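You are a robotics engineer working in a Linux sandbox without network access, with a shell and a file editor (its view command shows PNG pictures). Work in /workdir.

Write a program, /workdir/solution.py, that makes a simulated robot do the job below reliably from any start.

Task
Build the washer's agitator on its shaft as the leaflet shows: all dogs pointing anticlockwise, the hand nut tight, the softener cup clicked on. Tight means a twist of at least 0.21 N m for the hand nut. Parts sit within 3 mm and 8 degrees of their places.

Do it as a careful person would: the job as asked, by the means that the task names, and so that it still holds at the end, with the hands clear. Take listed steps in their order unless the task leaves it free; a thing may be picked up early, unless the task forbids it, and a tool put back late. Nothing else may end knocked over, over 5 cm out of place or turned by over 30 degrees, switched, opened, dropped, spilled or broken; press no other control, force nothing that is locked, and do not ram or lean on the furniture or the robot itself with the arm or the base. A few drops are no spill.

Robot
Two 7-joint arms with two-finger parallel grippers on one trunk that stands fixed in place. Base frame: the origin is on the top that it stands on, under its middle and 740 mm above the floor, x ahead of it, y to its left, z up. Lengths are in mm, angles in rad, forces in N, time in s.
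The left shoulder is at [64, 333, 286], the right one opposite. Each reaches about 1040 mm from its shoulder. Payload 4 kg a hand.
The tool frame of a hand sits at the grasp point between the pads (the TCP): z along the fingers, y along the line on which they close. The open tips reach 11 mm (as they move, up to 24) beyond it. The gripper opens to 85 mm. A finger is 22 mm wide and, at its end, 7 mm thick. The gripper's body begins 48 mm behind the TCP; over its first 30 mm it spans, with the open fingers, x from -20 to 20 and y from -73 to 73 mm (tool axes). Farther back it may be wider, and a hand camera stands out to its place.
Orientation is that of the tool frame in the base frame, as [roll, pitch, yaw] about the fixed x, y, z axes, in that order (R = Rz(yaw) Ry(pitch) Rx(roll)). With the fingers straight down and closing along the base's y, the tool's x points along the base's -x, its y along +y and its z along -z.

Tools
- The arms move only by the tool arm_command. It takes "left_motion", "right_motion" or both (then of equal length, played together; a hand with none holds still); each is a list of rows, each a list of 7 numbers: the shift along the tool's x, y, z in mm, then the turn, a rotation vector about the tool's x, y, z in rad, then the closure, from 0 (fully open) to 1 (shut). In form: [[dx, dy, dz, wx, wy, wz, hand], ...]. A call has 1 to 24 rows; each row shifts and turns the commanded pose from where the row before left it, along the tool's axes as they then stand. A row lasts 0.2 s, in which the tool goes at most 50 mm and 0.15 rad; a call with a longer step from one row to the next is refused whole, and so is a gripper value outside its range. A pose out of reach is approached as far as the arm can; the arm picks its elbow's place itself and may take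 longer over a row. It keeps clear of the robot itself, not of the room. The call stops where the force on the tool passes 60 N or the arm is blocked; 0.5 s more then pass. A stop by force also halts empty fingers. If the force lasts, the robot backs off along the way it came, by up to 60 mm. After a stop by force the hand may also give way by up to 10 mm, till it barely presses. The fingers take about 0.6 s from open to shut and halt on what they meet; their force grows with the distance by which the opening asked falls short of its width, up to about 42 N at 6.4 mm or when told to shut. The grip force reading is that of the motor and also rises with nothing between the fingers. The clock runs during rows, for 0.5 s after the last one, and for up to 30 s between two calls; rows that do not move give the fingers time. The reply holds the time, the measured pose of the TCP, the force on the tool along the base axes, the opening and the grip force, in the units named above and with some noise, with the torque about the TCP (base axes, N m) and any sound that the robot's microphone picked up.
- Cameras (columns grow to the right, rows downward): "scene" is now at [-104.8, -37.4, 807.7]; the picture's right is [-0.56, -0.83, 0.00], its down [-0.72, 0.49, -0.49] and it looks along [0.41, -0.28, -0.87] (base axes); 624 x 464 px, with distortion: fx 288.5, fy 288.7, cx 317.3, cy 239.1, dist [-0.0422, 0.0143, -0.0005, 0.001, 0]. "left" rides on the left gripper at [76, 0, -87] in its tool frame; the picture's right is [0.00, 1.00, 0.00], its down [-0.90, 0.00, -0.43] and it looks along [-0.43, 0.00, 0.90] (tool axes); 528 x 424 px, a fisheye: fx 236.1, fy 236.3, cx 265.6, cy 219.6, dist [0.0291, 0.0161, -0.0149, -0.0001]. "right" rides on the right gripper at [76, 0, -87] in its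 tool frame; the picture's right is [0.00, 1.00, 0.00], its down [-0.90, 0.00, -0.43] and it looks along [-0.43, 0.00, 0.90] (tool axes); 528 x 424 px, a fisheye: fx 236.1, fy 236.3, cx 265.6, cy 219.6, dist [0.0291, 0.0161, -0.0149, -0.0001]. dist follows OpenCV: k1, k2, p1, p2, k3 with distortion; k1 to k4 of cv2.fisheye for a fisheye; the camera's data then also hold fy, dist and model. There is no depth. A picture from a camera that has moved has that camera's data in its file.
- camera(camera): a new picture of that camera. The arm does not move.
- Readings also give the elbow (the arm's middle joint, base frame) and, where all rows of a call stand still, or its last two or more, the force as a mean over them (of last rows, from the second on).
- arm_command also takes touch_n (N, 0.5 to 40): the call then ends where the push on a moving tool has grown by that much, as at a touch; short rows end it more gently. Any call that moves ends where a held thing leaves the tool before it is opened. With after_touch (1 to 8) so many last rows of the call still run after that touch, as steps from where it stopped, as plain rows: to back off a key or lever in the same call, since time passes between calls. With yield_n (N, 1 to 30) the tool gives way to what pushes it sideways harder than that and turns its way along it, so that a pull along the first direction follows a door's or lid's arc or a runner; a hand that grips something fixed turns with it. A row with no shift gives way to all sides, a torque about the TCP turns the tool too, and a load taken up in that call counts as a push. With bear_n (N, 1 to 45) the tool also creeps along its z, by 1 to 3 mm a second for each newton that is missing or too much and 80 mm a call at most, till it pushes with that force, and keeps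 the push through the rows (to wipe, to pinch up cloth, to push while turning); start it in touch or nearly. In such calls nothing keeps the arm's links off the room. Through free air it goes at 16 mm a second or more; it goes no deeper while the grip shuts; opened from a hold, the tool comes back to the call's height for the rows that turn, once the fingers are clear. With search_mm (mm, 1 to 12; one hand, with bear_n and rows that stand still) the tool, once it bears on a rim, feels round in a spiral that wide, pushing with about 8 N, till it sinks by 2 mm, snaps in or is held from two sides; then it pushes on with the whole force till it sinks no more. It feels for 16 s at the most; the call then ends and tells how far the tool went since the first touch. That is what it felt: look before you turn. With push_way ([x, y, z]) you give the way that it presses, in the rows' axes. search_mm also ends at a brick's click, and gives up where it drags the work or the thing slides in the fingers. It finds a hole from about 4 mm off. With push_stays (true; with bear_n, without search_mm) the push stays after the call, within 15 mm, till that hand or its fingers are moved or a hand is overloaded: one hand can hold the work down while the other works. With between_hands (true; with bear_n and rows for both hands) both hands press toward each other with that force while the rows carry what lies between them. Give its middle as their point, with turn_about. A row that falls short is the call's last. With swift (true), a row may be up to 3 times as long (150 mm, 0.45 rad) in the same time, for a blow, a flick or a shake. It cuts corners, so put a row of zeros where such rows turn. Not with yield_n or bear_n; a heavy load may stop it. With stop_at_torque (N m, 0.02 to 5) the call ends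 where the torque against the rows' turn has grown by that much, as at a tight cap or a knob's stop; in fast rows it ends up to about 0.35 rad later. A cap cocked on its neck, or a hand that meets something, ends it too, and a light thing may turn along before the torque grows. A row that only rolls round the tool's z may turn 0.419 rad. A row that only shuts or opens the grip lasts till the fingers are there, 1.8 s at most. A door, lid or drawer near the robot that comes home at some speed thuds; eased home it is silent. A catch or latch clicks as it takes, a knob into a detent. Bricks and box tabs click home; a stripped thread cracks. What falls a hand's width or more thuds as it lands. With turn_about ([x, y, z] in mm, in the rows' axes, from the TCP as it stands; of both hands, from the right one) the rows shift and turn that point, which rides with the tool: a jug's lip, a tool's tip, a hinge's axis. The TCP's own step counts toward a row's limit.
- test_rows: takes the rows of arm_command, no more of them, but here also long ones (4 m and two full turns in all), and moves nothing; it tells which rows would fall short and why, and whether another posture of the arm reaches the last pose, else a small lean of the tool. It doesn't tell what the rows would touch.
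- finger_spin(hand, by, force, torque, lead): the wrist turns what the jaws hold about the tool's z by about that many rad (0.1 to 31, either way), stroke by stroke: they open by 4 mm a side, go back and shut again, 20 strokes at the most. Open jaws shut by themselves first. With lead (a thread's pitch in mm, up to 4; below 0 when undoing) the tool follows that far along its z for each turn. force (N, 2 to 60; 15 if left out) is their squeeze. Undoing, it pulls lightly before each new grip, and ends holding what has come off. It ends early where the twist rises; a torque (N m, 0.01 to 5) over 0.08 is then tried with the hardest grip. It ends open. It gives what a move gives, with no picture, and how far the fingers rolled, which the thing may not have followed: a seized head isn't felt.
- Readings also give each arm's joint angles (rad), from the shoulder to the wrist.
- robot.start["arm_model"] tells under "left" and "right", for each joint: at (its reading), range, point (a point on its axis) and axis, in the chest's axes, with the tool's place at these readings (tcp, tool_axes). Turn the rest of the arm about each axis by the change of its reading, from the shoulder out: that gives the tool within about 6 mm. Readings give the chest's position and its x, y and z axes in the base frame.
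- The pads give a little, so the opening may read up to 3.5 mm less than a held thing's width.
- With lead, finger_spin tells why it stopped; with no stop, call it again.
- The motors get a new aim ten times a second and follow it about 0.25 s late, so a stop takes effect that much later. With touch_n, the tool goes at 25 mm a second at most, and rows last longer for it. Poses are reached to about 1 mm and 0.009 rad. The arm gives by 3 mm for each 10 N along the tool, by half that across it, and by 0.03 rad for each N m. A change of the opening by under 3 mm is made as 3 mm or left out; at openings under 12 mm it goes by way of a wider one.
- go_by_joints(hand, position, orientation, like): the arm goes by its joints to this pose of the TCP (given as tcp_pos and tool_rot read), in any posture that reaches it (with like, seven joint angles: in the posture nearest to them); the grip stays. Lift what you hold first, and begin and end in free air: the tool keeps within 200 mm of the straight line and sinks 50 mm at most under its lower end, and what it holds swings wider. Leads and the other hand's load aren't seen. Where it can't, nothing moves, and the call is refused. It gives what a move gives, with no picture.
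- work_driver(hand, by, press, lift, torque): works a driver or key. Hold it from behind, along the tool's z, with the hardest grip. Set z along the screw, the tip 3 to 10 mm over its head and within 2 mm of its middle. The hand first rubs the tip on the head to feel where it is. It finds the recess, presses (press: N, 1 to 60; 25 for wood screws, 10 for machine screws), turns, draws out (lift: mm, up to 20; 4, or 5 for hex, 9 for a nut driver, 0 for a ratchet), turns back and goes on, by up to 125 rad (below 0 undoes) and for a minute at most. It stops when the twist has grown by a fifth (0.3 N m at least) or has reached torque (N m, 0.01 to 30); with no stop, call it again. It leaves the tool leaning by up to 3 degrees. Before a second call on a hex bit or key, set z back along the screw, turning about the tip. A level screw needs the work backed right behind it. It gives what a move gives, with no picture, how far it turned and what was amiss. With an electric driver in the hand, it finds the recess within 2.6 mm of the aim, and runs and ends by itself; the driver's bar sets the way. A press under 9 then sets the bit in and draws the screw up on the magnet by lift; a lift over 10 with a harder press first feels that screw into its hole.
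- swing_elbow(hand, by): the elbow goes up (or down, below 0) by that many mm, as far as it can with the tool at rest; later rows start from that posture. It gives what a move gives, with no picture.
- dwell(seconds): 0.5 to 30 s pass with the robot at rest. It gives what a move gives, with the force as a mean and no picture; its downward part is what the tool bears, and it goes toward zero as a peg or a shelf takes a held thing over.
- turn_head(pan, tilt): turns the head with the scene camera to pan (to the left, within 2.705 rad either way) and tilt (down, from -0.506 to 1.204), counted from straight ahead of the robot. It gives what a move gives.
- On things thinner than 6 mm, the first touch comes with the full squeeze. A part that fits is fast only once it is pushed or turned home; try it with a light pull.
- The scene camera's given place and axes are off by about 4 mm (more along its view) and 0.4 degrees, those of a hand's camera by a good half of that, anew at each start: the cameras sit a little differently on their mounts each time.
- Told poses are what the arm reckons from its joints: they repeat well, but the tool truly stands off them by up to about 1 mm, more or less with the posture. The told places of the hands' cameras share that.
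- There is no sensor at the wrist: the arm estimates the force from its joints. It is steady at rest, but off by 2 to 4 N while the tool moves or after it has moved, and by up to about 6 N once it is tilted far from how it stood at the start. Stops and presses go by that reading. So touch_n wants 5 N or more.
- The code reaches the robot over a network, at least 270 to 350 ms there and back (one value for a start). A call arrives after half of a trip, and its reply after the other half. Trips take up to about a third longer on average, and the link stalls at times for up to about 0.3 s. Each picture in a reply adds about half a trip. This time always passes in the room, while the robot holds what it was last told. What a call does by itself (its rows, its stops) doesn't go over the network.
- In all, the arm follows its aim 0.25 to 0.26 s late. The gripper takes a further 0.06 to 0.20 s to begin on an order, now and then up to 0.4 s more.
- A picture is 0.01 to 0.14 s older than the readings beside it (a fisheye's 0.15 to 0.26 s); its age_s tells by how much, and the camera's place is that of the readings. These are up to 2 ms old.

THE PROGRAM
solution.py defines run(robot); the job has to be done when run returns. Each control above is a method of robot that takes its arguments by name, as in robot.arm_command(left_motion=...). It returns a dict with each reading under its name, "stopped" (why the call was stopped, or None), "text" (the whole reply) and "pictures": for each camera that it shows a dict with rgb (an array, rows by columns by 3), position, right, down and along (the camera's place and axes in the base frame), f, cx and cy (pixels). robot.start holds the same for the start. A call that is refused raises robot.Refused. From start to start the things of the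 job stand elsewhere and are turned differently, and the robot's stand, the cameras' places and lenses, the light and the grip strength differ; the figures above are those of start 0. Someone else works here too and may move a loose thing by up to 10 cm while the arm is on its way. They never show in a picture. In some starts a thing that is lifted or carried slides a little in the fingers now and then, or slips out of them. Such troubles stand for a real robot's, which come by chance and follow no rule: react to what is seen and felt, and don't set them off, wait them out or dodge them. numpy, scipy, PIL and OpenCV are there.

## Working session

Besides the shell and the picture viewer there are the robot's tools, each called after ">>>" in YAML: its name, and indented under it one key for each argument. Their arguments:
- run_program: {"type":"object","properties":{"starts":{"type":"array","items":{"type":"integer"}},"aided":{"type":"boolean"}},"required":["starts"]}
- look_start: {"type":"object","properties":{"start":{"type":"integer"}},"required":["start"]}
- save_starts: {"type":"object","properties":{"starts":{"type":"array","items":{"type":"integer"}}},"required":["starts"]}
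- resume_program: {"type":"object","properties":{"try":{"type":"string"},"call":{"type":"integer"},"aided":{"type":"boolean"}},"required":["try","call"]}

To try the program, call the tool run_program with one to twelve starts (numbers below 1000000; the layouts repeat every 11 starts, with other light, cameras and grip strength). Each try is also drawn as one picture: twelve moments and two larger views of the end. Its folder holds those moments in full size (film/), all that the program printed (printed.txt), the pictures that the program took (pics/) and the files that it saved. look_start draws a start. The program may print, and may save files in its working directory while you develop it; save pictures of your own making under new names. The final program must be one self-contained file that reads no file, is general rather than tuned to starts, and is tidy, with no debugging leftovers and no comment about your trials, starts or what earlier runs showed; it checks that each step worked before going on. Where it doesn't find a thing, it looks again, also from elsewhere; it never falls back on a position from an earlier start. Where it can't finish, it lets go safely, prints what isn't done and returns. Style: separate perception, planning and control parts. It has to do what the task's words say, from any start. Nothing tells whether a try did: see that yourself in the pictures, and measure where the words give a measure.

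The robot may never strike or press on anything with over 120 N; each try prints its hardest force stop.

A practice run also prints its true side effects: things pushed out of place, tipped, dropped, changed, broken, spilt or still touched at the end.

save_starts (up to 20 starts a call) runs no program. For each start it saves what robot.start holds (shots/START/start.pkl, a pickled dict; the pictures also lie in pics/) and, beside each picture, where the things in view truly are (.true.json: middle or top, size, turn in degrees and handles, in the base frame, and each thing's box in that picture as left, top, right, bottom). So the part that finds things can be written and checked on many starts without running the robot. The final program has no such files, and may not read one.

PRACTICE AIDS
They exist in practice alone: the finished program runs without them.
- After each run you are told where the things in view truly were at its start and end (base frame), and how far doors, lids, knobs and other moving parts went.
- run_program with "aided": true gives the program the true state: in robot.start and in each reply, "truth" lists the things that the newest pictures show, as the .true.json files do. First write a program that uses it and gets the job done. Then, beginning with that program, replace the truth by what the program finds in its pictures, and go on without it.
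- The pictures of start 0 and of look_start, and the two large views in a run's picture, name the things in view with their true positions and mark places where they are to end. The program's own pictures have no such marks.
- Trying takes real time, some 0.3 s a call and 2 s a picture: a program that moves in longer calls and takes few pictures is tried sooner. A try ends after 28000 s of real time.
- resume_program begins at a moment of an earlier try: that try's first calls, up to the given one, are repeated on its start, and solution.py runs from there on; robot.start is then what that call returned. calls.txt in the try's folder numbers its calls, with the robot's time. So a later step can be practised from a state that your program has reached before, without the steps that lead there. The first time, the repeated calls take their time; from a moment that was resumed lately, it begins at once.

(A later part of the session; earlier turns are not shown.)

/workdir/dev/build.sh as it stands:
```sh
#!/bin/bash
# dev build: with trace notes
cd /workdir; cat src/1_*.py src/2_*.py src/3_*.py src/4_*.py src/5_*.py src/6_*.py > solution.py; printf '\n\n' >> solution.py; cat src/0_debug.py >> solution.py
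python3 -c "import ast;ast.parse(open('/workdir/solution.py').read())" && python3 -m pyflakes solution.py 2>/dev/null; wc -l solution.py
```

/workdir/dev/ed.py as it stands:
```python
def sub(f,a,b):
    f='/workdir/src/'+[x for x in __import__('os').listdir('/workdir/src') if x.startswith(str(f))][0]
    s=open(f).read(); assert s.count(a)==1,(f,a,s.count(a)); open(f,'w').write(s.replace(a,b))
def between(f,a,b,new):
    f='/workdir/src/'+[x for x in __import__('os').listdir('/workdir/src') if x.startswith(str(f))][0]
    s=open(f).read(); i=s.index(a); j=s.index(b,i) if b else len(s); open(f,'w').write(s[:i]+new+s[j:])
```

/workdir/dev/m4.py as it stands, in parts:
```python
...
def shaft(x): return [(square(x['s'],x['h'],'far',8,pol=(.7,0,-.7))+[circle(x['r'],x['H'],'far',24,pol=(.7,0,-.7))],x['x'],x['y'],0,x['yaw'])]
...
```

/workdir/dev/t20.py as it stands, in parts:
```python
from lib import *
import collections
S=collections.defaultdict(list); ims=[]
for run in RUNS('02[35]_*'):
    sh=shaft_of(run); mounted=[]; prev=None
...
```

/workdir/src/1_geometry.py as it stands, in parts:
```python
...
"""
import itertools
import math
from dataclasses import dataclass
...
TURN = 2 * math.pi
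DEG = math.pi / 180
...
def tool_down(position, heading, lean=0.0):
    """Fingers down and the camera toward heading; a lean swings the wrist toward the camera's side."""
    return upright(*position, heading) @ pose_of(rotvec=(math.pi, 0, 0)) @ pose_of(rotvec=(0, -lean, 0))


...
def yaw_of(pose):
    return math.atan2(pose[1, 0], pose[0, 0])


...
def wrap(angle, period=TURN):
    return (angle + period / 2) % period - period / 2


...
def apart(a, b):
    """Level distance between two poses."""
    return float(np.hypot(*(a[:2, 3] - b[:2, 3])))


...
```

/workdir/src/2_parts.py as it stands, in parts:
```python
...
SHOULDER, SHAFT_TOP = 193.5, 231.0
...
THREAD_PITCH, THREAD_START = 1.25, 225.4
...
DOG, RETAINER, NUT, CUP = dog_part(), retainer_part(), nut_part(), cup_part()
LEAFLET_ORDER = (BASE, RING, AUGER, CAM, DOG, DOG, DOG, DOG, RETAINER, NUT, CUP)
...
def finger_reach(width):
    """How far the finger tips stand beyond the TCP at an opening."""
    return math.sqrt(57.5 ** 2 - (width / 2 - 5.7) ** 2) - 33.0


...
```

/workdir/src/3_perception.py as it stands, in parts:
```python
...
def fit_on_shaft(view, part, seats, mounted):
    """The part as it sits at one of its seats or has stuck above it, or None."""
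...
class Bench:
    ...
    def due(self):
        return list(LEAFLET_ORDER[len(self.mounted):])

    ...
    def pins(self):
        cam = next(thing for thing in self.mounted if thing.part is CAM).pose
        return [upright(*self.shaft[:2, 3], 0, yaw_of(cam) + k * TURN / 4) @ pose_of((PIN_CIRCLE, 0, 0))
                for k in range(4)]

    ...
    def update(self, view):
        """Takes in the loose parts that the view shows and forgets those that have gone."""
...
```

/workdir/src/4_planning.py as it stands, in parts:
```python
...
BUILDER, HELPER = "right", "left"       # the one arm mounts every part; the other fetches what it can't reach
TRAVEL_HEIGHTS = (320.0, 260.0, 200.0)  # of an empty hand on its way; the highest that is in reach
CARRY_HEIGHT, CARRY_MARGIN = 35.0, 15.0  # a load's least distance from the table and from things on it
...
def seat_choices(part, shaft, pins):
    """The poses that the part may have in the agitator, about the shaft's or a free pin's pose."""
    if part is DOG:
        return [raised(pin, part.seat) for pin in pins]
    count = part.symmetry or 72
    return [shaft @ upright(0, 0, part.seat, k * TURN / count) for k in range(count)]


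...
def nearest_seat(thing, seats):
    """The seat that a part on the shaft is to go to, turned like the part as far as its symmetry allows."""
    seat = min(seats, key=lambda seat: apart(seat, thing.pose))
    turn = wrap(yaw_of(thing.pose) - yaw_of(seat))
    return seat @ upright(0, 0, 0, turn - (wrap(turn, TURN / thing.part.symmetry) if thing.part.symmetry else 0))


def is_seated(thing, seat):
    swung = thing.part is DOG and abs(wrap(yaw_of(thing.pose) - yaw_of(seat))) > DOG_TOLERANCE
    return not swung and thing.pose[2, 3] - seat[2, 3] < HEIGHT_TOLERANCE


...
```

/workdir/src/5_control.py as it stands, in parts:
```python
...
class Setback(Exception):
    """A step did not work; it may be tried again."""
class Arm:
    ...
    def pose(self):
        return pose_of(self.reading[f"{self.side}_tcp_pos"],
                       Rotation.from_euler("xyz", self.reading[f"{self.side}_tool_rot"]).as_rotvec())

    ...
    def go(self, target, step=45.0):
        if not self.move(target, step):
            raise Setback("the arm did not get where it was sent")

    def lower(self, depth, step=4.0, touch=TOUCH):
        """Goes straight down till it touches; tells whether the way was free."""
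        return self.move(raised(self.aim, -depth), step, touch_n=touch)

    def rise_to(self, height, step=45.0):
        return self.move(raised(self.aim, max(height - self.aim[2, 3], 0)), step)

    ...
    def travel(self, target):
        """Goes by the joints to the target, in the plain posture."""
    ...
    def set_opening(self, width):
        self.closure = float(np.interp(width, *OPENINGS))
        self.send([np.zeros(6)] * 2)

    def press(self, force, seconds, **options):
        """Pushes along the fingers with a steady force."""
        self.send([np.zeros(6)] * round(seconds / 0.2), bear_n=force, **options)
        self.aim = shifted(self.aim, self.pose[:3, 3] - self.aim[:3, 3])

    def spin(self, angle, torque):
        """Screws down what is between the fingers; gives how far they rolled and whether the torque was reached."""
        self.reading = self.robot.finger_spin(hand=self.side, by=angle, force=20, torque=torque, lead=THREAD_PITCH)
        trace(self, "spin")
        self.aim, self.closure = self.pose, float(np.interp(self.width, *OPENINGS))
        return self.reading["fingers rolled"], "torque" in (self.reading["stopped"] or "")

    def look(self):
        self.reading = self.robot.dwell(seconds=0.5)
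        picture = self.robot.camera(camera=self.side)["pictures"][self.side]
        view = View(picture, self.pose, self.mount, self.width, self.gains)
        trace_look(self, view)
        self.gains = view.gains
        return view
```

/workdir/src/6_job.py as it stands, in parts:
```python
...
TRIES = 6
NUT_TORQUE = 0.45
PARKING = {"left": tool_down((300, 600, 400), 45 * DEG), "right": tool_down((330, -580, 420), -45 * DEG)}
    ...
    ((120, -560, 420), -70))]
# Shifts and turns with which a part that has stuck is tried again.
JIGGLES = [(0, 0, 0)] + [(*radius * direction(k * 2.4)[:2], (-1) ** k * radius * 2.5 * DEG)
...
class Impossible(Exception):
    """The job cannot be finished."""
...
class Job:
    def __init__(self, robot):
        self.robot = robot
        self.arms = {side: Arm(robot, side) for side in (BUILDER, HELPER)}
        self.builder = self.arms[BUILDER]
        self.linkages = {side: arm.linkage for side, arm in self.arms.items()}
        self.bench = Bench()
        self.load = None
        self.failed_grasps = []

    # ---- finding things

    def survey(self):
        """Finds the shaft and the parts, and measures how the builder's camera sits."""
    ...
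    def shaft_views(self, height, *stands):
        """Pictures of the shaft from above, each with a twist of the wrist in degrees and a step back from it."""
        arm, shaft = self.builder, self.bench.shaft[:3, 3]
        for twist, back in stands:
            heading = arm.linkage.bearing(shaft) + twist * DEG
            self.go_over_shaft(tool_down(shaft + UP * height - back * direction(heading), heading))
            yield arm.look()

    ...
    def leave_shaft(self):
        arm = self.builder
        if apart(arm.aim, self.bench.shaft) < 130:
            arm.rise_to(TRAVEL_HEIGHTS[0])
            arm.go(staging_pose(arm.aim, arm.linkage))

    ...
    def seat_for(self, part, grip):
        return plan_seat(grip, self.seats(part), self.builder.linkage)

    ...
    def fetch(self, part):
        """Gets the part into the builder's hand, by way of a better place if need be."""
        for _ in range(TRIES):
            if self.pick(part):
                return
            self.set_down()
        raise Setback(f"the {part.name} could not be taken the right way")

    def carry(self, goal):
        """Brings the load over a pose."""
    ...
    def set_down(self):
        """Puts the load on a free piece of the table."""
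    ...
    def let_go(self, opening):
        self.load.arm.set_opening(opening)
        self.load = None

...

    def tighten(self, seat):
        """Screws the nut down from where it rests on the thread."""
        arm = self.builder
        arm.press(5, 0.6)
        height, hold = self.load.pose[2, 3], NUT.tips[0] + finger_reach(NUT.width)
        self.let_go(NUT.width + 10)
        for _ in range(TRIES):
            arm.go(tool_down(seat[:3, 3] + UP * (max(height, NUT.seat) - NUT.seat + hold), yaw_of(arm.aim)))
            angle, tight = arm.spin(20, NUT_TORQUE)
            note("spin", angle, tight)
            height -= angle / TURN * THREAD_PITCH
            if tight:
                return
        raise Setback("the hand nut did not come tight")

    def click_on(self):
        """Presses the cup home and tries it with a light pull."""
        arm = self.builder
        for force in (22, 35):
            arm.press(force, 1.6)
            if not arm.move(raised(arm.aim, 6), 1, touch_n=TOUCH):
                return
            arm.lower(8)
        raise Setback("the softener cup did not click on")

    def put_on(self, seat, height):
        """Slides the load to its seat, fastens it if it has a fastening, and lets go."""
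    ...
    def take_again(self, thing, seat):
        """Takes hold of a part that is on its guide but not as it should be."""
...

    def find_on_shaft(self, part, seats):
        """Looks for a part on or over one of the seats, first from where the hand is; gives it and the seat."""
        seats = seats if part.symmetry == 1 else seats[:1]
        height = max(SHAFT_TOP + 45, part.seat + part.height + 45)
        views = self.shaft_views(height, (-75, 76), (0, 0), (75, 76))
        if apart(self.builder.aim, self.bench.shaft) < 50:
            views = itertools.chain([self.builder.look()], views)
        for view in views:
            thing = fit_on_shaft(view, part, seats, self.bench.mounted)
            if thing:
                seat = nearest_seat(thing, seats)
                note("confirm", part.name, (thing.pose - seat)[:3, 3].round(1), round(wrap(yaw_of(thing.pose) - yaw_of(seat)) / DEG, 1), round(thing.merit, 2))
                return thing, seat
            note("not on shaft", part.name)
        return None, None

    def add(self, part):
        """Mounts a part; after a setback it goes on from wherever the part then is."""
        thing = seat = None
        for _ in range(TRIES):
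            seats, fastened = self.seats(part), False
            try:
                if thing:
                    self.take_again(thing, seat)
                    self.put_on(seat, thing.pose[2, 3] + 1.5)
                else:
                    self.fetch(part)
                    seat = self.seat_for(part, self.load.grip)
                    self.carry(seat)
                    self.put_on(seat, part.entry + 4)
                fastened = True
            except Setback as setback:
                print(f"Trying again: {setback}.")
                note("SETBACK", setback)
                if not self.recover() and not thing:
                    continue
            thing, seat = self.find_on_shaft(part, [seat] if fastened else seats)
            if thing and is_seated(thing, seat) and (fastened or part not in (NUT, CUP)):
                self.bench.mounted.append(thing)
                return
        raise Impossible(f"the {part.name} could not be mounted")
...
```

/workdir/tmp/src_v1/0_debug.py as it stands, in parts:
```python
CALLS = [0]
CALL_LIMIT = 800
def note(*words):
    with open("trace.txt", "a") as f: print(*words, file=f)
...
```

View /workdir/tmp/a.png

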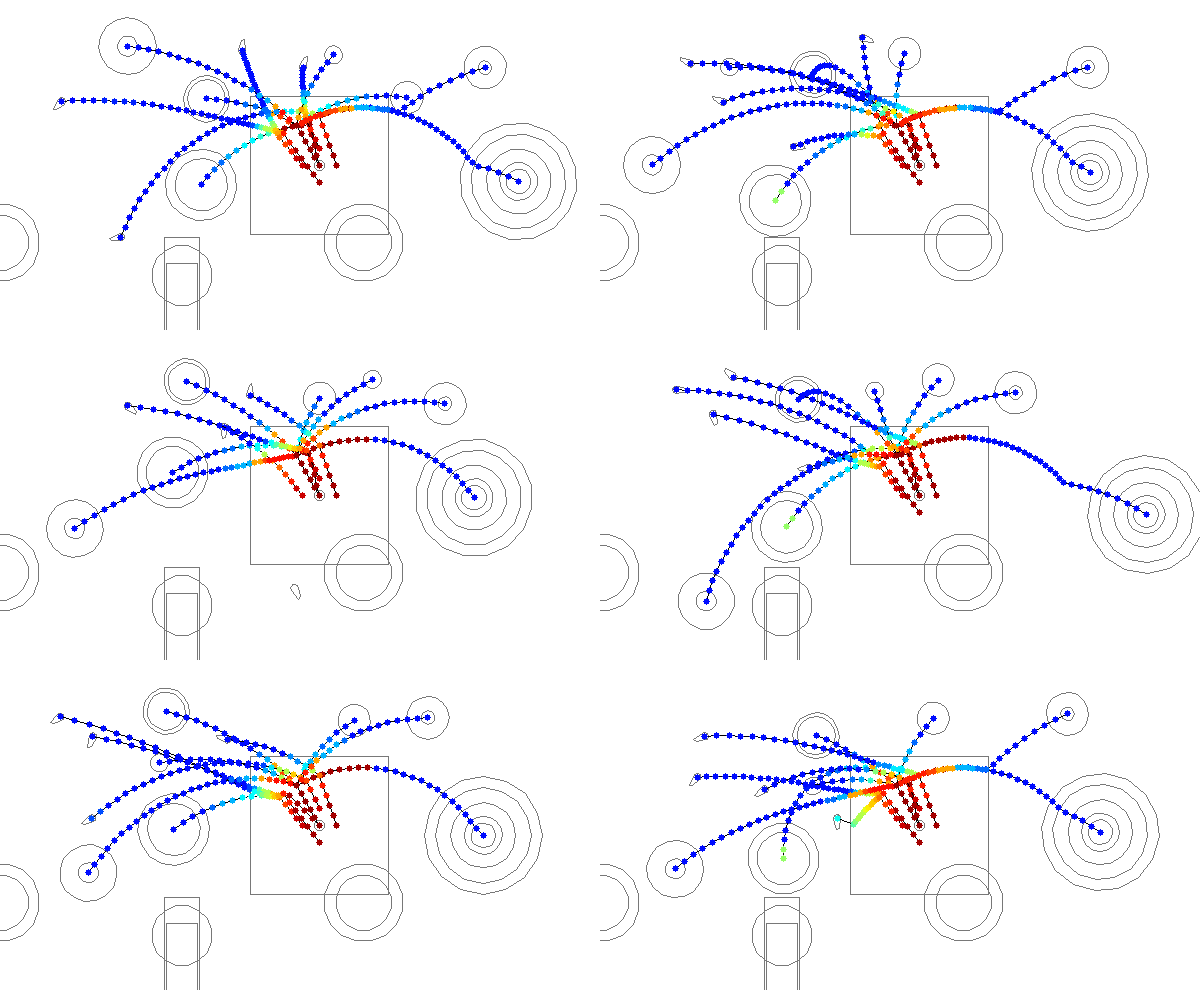

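```bash
cd /workdir/dev; python3 - <<'E'
from ed import *
sub(6,'''        self.failed_grasps = []
''','''        self.failed_grasps = []
        self.begun = False      # whether the part that is due may be on the shaft already
''')
between(6,'    def tighten(self','    def click_on','''    def tighten(self, seat):
        """Screws the nut down from where it rests on the thread."""
        arm, height = self.builder, self.load.pose[2, 3]
        self.load = None

        def hold():
            return tool_down((*seat[:2, 3], height + NUT.tips[0] + finger_reach(NUT.width)), yaw_of(arm.aim))

        if arm.pose[2, 3] > hold()[2, 3] + 2:
            arm.set_opening(NUT.opening)
            arm.go(hold())
            arm.set_opening(0)
        arm.press(5, 0.6)
        for _ in range(TRIES):
            angle, tight = arm.spin(20, NUT_TORQUE)
            note("spin", angle, tight)
            height = max(height - angle / TURN * THREAD_PITCH, NUT.seat)
            arm.go(hold())
            if tight:
                return
        raise Setback("the hand nut did not come tight")

''')
between(6,'    def find_on_shaft(self',None,'''    def find_on_shaft(self, part, seats):
        """Looks for a part on or over one of the seats, first from where the hand is; gives it and the seat."""
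        seats = seats if part is DOG else seats[:1]
        views = self.shaft_views(max(SHAFT_TOP, part.seat + part.height) + 45, *SHAFT_STANDS)
        if len(seats) == 1 and apart(self.builder.aim, self.bench.shaft) < 50:
            views = itertools.chain([self.builder.look()], views)
        for view in views:
            thing = fit_on_shaft(view, part, seats, self.bench.mounted)
            if thing:
                seat = nearest_seat(thing, seats)
                note("confirm", part.name, (thing.pose - seat)[:3, 3].round(1), round(wrap(yaw_of(thing.pose) - yaw_of(seat)) / DEG, 1), round(thing.merit, 2))
                if thing.pose[2, 3] < part.guided:
                    thing.pose[:2, 3] = seat[:2, 3]
                return thing, seat
            note("not on shaft", part.name)
        return None, None

    def dogs_in_place(self):
        """Looks at the mounted dogs again; the first that has swung or gone is due once more."""
        seats = seat_choices(DOG, self.bench.shaft, self.bench.pins())
        unsure = [thing for thing in self.bench.mounted if thing.part is DOG]
        for view in self.shaft_views(SHAFT_TOP + 45, *SHAFT_STANDS):
            fits = {}
            for dog in unsure:
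                others = [thing for thing in self.bench.mounted if thing is not dog]
                fits[dog] = fit_on_shaft(view, DOG, [nearest_seat(dog, seats)], others)
                fit, seat = fits[dog], nearest_seat(dog, seats); note("dog check", fit and ((fit.pose - seat)[:3, 3].round(1), round(wrap(yaw_of(fit.pose) - yaw_of(seat)) / DEG, 1), round(fit.merit, 2)), round(yaw_of(seat) / DEG))
            unsure = [dog for dog, fit in fits.items() if not (fit and is_seated(fit, nearest_seat(dog, seats)))]
            if all(fits.values()):
                break
        if unsure:
            self.bench.mounted.remove(unsure[0])
            self.begun = True
        return not unsure

    def add(self, part):
        """One try at mounting the part that is due, from wherever it is."""
        thing, seat = self.find_on_shaft(part, self.seats(part)) if self.begun else (None, None)
        if thing is None:
            self.begun = False
            if part is RETAINER and not self.dogs_in_place():
                return
            self.fetch(part)
            seat = self.seat_for(part, self.load.grip)
            self.begun = True
            self.carry(seat)
            self.put_on(seat, part.entry + 4)
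        elif part in (NUT, CUP) or not is_seated(thing, seat):
            self.take_again(thing, seat)
            self.put_on(seat, thing.pose[2, 3])
        thing, seat = self.find_on_shaft(part, [seat])
        if not (thing and is_seated(thing, seat)):
            raise Setback(f"the {part.name} is not seen in its seat")
        self.bench.mounted.append(thing)
        self.begun = False

    # ---- the whole

    def put_back(self):
        """Puts the load on the table, unless it is fast on the shaft."""
        load = self.load
        lift = SHAFT_TOP + CARRY_MARGIN - load.pose[2, 3]
        if lift > 0 and apart(load.pose, self.bench.shaft) < 40 and not load.arm.lower(-lift, 4, 12):
            self.let_go(load.part.width + 8)
        else:
            self.set_down()
            self.begun = False

    def recover(self):
        """Gets the hands empty and up after a setback, and looks at what lies under them."""
        if self.load and self.load.held:
            self.put_back()
        if self.load:
            self.begun = apart(self.load.pose, self.bench.shaft) < 60
            self.load = None
        for arm in self.arms.values():
            if arm.closure == 1:
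                arm.set_opening(arm.width + 10)
            if arm.aim[2, 3] < TRAVEL_HEIGHTS[1]:
                arm.rise_to(TRAVEL_HEIGHTS[1] + 20, 20)
                self.bench.update(arm.look())

    def build(self):
        self.survey()
        tries, shaken = collections.Counter(), False
        while self.bench.due:
            part = self.bench.due[0]
            tries[part] += 1
            if tries[part] > TRIES + 3 * LEAFLET_ORDER.count(part):
                raise Impossible(f"the {part.name} could not be mounted")
            try:
                if shaken:
                    self.recover()
                shaken = False
                self.add(part)
            except Setback as setback:
                print(f"Trying again: {setback}.")
                note("SETBACK", setback)
                shaken = True
        self.leave_shaft()


def run(robot):
    job = Job(robot)
    try:
        job.build()
        print("The agitator is built.")
    except (Impossible, Setback) as reason:
        print(f"Stopped: {reason}. Not mounted: {', '.join(part.name for part in job.bench.due)}.")
    job.builder.travel(PARKING[BUILDER])
''')
sub(6,'''# Shifts and turns with''','''SHAFT_STANDS = (-75, 76), (0, 0), (75, 76)
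# Shifts and turns with''')
sub(1,'import itertools\n','import collections\nimport itertools\n')
E
./build.sh; sed -i 's/CALL_LIMIT = 800/CALL_LIMIT = 900/' ../src/0_debug.py; ./build.sh
```

```text
1633 solution.py
1633 solution.py
```

>>> run_program:
  starts: [14,16,19,21]
  aided: true

```text
start 14: the program ran to its end; ended at 1649 s after 900 calls; force stops 0; side effects: none; picture: runs/026_start14/film.png
truly, at the start (base frame, mm): vaned base middle [165.0, -662.0, 83.0], turned 125.0 degrees; thrust ring middle [410.0, -284.0, 4.0], turned 130.0 degrees; spiral auger middle [143.0, -9.0, 47.0], turned 75.0 degrees; drive cam middle [375.0, -30.0, 12.0], turned -21.0 degrees; agitator dog middle [420.0, 94.0, 9.0], turned -39.0 degrees; agitator dog middle [341.0, 123.0, 9.0], turned 106.0 degrees; agitator dog middle [249.0, -42.0, 9.0], turned 9.0 degrees; agitator dog middle [392.0, 185.0, 9.0], turned -180.0 degrees; dog retainer middle [387.0, -425.0, 8.0], turned 17.0 degrees; hand nut middle [390.0, -169.0, 9.0], turned -172.0 degrees; softener cup middle [8.0, 138.0, 48.0], turned 0.0 degrees
truly, at the end (base frame, mm): vaned base middle [200.0, -250.0, 95.0], turned -89.0 degrees; thrust ring middle [200.0, -250.0, 93.0], turned 142.0 degrees; spiral auger middle [200.0, -249.0, 144.0], turned 28.0 degrees; drive cam middle [200.0, -249.0, 189.0], turned 0.0 degrees; agitator dog middle [378.0, -9.0, 5.0], turned 175.0 degrees; agitator dog middle [358.0, 8.0, 9.0], turned 151.0 degrees; agitator dog middle [207.0, -281.0, 192.0], turned -91.0 degrees; agitator dog middle [193.0, -218.0, 192.0], turned 91.0 degrees; dog retainer middle [387.0, -425.0, 8.0], turned 17.0 degrees; hand nut middle [390.0, -169.0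, 9.0], turned -172.0 degrees; softener cup middle [8.0, 138.0, 48.0], turned 0.0 degrees
Trying again: the part slipped out of the fingers.
Trying again: the fingers did not close on the auger.
Trying again: the part slipped out of the fingers.
Trying again: the part slipped out of the fingers.
Trying again: the dog was not where it had been seen.
Trying again: the dog was not where it had been seen.
Trying again: the dog was not where it had been seen.
Trying again: the dog was not where it had been seen.
Trying again: the dog was not where it had been seen.
Trying again: the dog was not where it had been seen.
Trying again: the dog was not where it had been seen.
Trying again: the dog was not where it had been seen.
Trying again: the dog was not where it had been seen.
Trying again: the dog was not where it had been seen.
Trying again: the dog was not where it had been seen.
DEV LIMIT
calls 901

start 16: the program crashed; ended at 1079 s after 499 calls; force stops 0; side effects: none; picture: runs/026_start16/film.png
truly, at the start (base frame, mm): vaned base middle [205.0, -593.0, 83.0], turned -146.0 degrees; thrust ring middle [360.0, -354.0, 4.0], turned 2.0 degrees; spiral auger middle [130.0, -38.0, 47.0], turned 87.0 degrees; drive cam middle [361.0, -70.0, 12.0], turned -74.0 degrees; agitator dog middle [320.0, 158.0, 9.0], turned -22.0 degrees; agitator dog middle [233.0, -72.0, 9.0], turned 1.0 degrees; agitator dog middle [368.0, -268.0, 9.0], turned 170.0 degrees; agitator dog middle [234.0, -115.0, 9.0], turned 99.0 degrees; dog retainer middle [428.0, -520.0, 8.0], turned 14.0 degrees; hand nut middle [402.0, -169.0, 9.0], turned -39.0 degrees; softener cup middle [165.0, 180.0, 48.0], turned -9.0 degrees
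truly, at the end (base frame, mm): vaned base middle [201.0, -250.0, 95.0], turned -90.0 degrees; thrust ring middle [200.0, -249.0, 93.0], turned 32.0 degrees; spiral auger middle [201.0, -250.0, 144.0], turned 43.0 degrees; drive cam middle [200.0, -251.0, 189.0], turned -90.0 degrees; agitator dog middle [207.0, -282.0, 192.0], turned -90.0 degrees; agitator dog middle [232.0, -243.0, 192.0], turned 0.0 degrees; agitator dog middle [193.0, -219.0, 192.0], turned 88.0 degrees; agitator dog middle [198.0, -110.0, 9.0], turned 98.0 degrees; hand nut middle [402.0, -169.0, 9.0], turned -39.0 degrees; softener cup middle [165.0, 180.0, 48.0], turned -9.0 degrees
Trying again: the dog is not seen in its seat.
Trying again: the dog is not seen in its seat.
Trying again: the fingers did not close on the dog.
Trying again: the fingers did not close on the dog.
Trying again: the fingers did not close on the dog.
Trying again: the fingers did not close on the dog.
Trying again: the fingers did not close on the dog.
Trying again: the fingers did not close on the dog.
Trying again: the fingers did not close on the dog.
Trying again: the fingers did not close on the dog.
Trying again: the fingers did not close on the dog.
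Trying again: the fingers did not close on the dog.
Trying again: the fingers did not close on the dog.
Trying again: the fingers did not close on the dog.
Trying again: the fingers did not close on the dog.
Stopped: the dog could not be mounted. Not mounted: dog, retainer, hand nut, softener cup.
Traceback (most recent call last):
  File "solution.py", line 1631, in run
    try: _run(Counted(robot))
         ~~~~^^^^^^^^^^^^^^^^
  File "solution.py", line 1603, in run
    job.builder.travel(PARKING[BUILDER])
    ~~~~~~~~~~~~~~~~~~^^^^^^^^^^^^^^^^^^
  File "solution.py", line 1129, in travel
    raise Setback("the arm was stopped on its way")
<run_path>.Setback: the arm was stopped on its way

start 19: the program ran to its end; ended at 2140 s after 900 calls; force stops 0; side effects: none; picture: runs/026_start19/film.png
truly, at the start (base frame, mm): vaned base middle [206.0, -544.0, 83.0], turned 99.0 degrees; thrust ring middle [394.0, -278.0, 4.0], turned 162.0 degrees; spiral auger middle [193.0, -77.0, 47.0], turned -73.0 degrees; drive cam middle [357.0, -29.0, 12.0], turned 16.0 degrees; agitator dog middle [396.0, -152.0, 9.0], turned -62.0 degrees; agitator dog middle [334.0, 75.0, 9.0], turned -130.0 degrees; agitator dog middle [311.0, 136.0, 9.0], turned -62.0 degrees; agitator dog middle [68.0, -62.0, 9.0], turned 179.0 degrees; dog retainer middle [395.0, -461.0, 8.0], turned -153.0 degrees; hand nut middle [402.0, 168.0, 9.0], turned 115.0 degrees; softener cup middle [122.0, 194.0, 48.0], turned 62.0 degrees
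truly, at the end (base frame, mm): vaned base middle [200.0, -250.0, 95.0], turned -177.0 degrees; spiral auger middle [200.0, -249.0, 144.0], turned -119.0 degrees; drive cam middle [200.0, -251.0, 189.0], turned 0.0 degrees; agitator dog middle [207.0, -282.0, 192.0], turned -89.0 degrees; agitator dog middle [193.0, -219.0, 192.0], turned 91.0 degrees; agitator dog middle [230.0, -243.0, 192.0], turned 14.0 degrees; agitator dog middle [68.0, -62.0, 9.0], turned 179.0 degrees; dog retainer middle [395.0, -461.0, 8.0], turned -153.0 degrees; hand nut middle [402.0, 168.0, 9.0], turned 115.0 degrees; softener cup middle [122.0, 194.0, 48.0], turned 62.0 degrees
Trying again: the dog was not where it had been seen.
Trying again: the dog was not where it had been seen.
Trying again: the dog was not where it had been seen.
Trying again: the dog was not where it had been seen.
Trying again: the dog was not where it had been seen.
Trying again: the dog was not where it had been seen.
Trying again: the dog was not where it had been seen.
Trying again: the dog was not where it had been seen.
DEV LIMIT
calls 901

start 21: the program ran to its end; ended at 902 s after 398 calls; force stops 0; side effects: none; picture: runs/026_start21/film.png
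truly, at the start (base frame, mm): vaned base middle [188.0, -579.0, 83.0], turned 164.0 degrees; thrust ring middle [395.0, -275.0, 4.0], turned 166.0 degrees; spiral auger middle [140.0, -3.0, 47.0], turned 89.0 degrees; drive cam middle [363.0, -62.0, 12.0], turned 166.0 degrees; agitator dog middle [359.0, 147.0, 9.0], turned 24.0 degrees; agitator dog middle [261.0, 37.0, 9.0], turned 40.0 degrees; agitator dog middle [282.0, 158.0, 9.0], turned 56.0 degrees; agitator dog middle [206.0, -101.0, 9.0], turned 94.0 degrees; dog retainer middle [403.0, -519.0, 8.0], turned -129.0 degrees; hand nut middle [272.0, -56.0, 9.0], turned -70.0 degrees; softener cup middle [121.0, 194.0, 48.0], turned 163.0 degrees
truly, at the end (base frame, mm): vaned base middle [201.0, -250.0, 95.0], turned -90.0 degrees; thrust ring middle [201.0, -250.0, 93.0], turned 179.0 degrees; spiral auger middle [200.0, -250.0, 144.0], turned 44.0 degrees; drive cam middle [200.0, -251.0, 189.0], turned 180.0 degrees; agitator dog middle [207.0, -282.0, 192.0], turned -90.0 degrees; agitator dog middle [232.0, -243.0, 192.0], turned -1.0 degrees; agitator dog middle [169.0, -258.0, 192.0], turned 179.0 degrees; agitator dog middle [194.0, -219.0, 192.0], turned 89.0 degrees; dog retainer middle [200.0, -250.0, 209.0], turned -69.0 degrees; hand nut middle [200.0, -250.0, 226.0], turned -35.0 degrees; softener cup middle [200.0, -250.0, 232.0], turned 127.0 degrees
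Trying again: the part slipped out of the fingers.
The agitator is built.
calls 398
```

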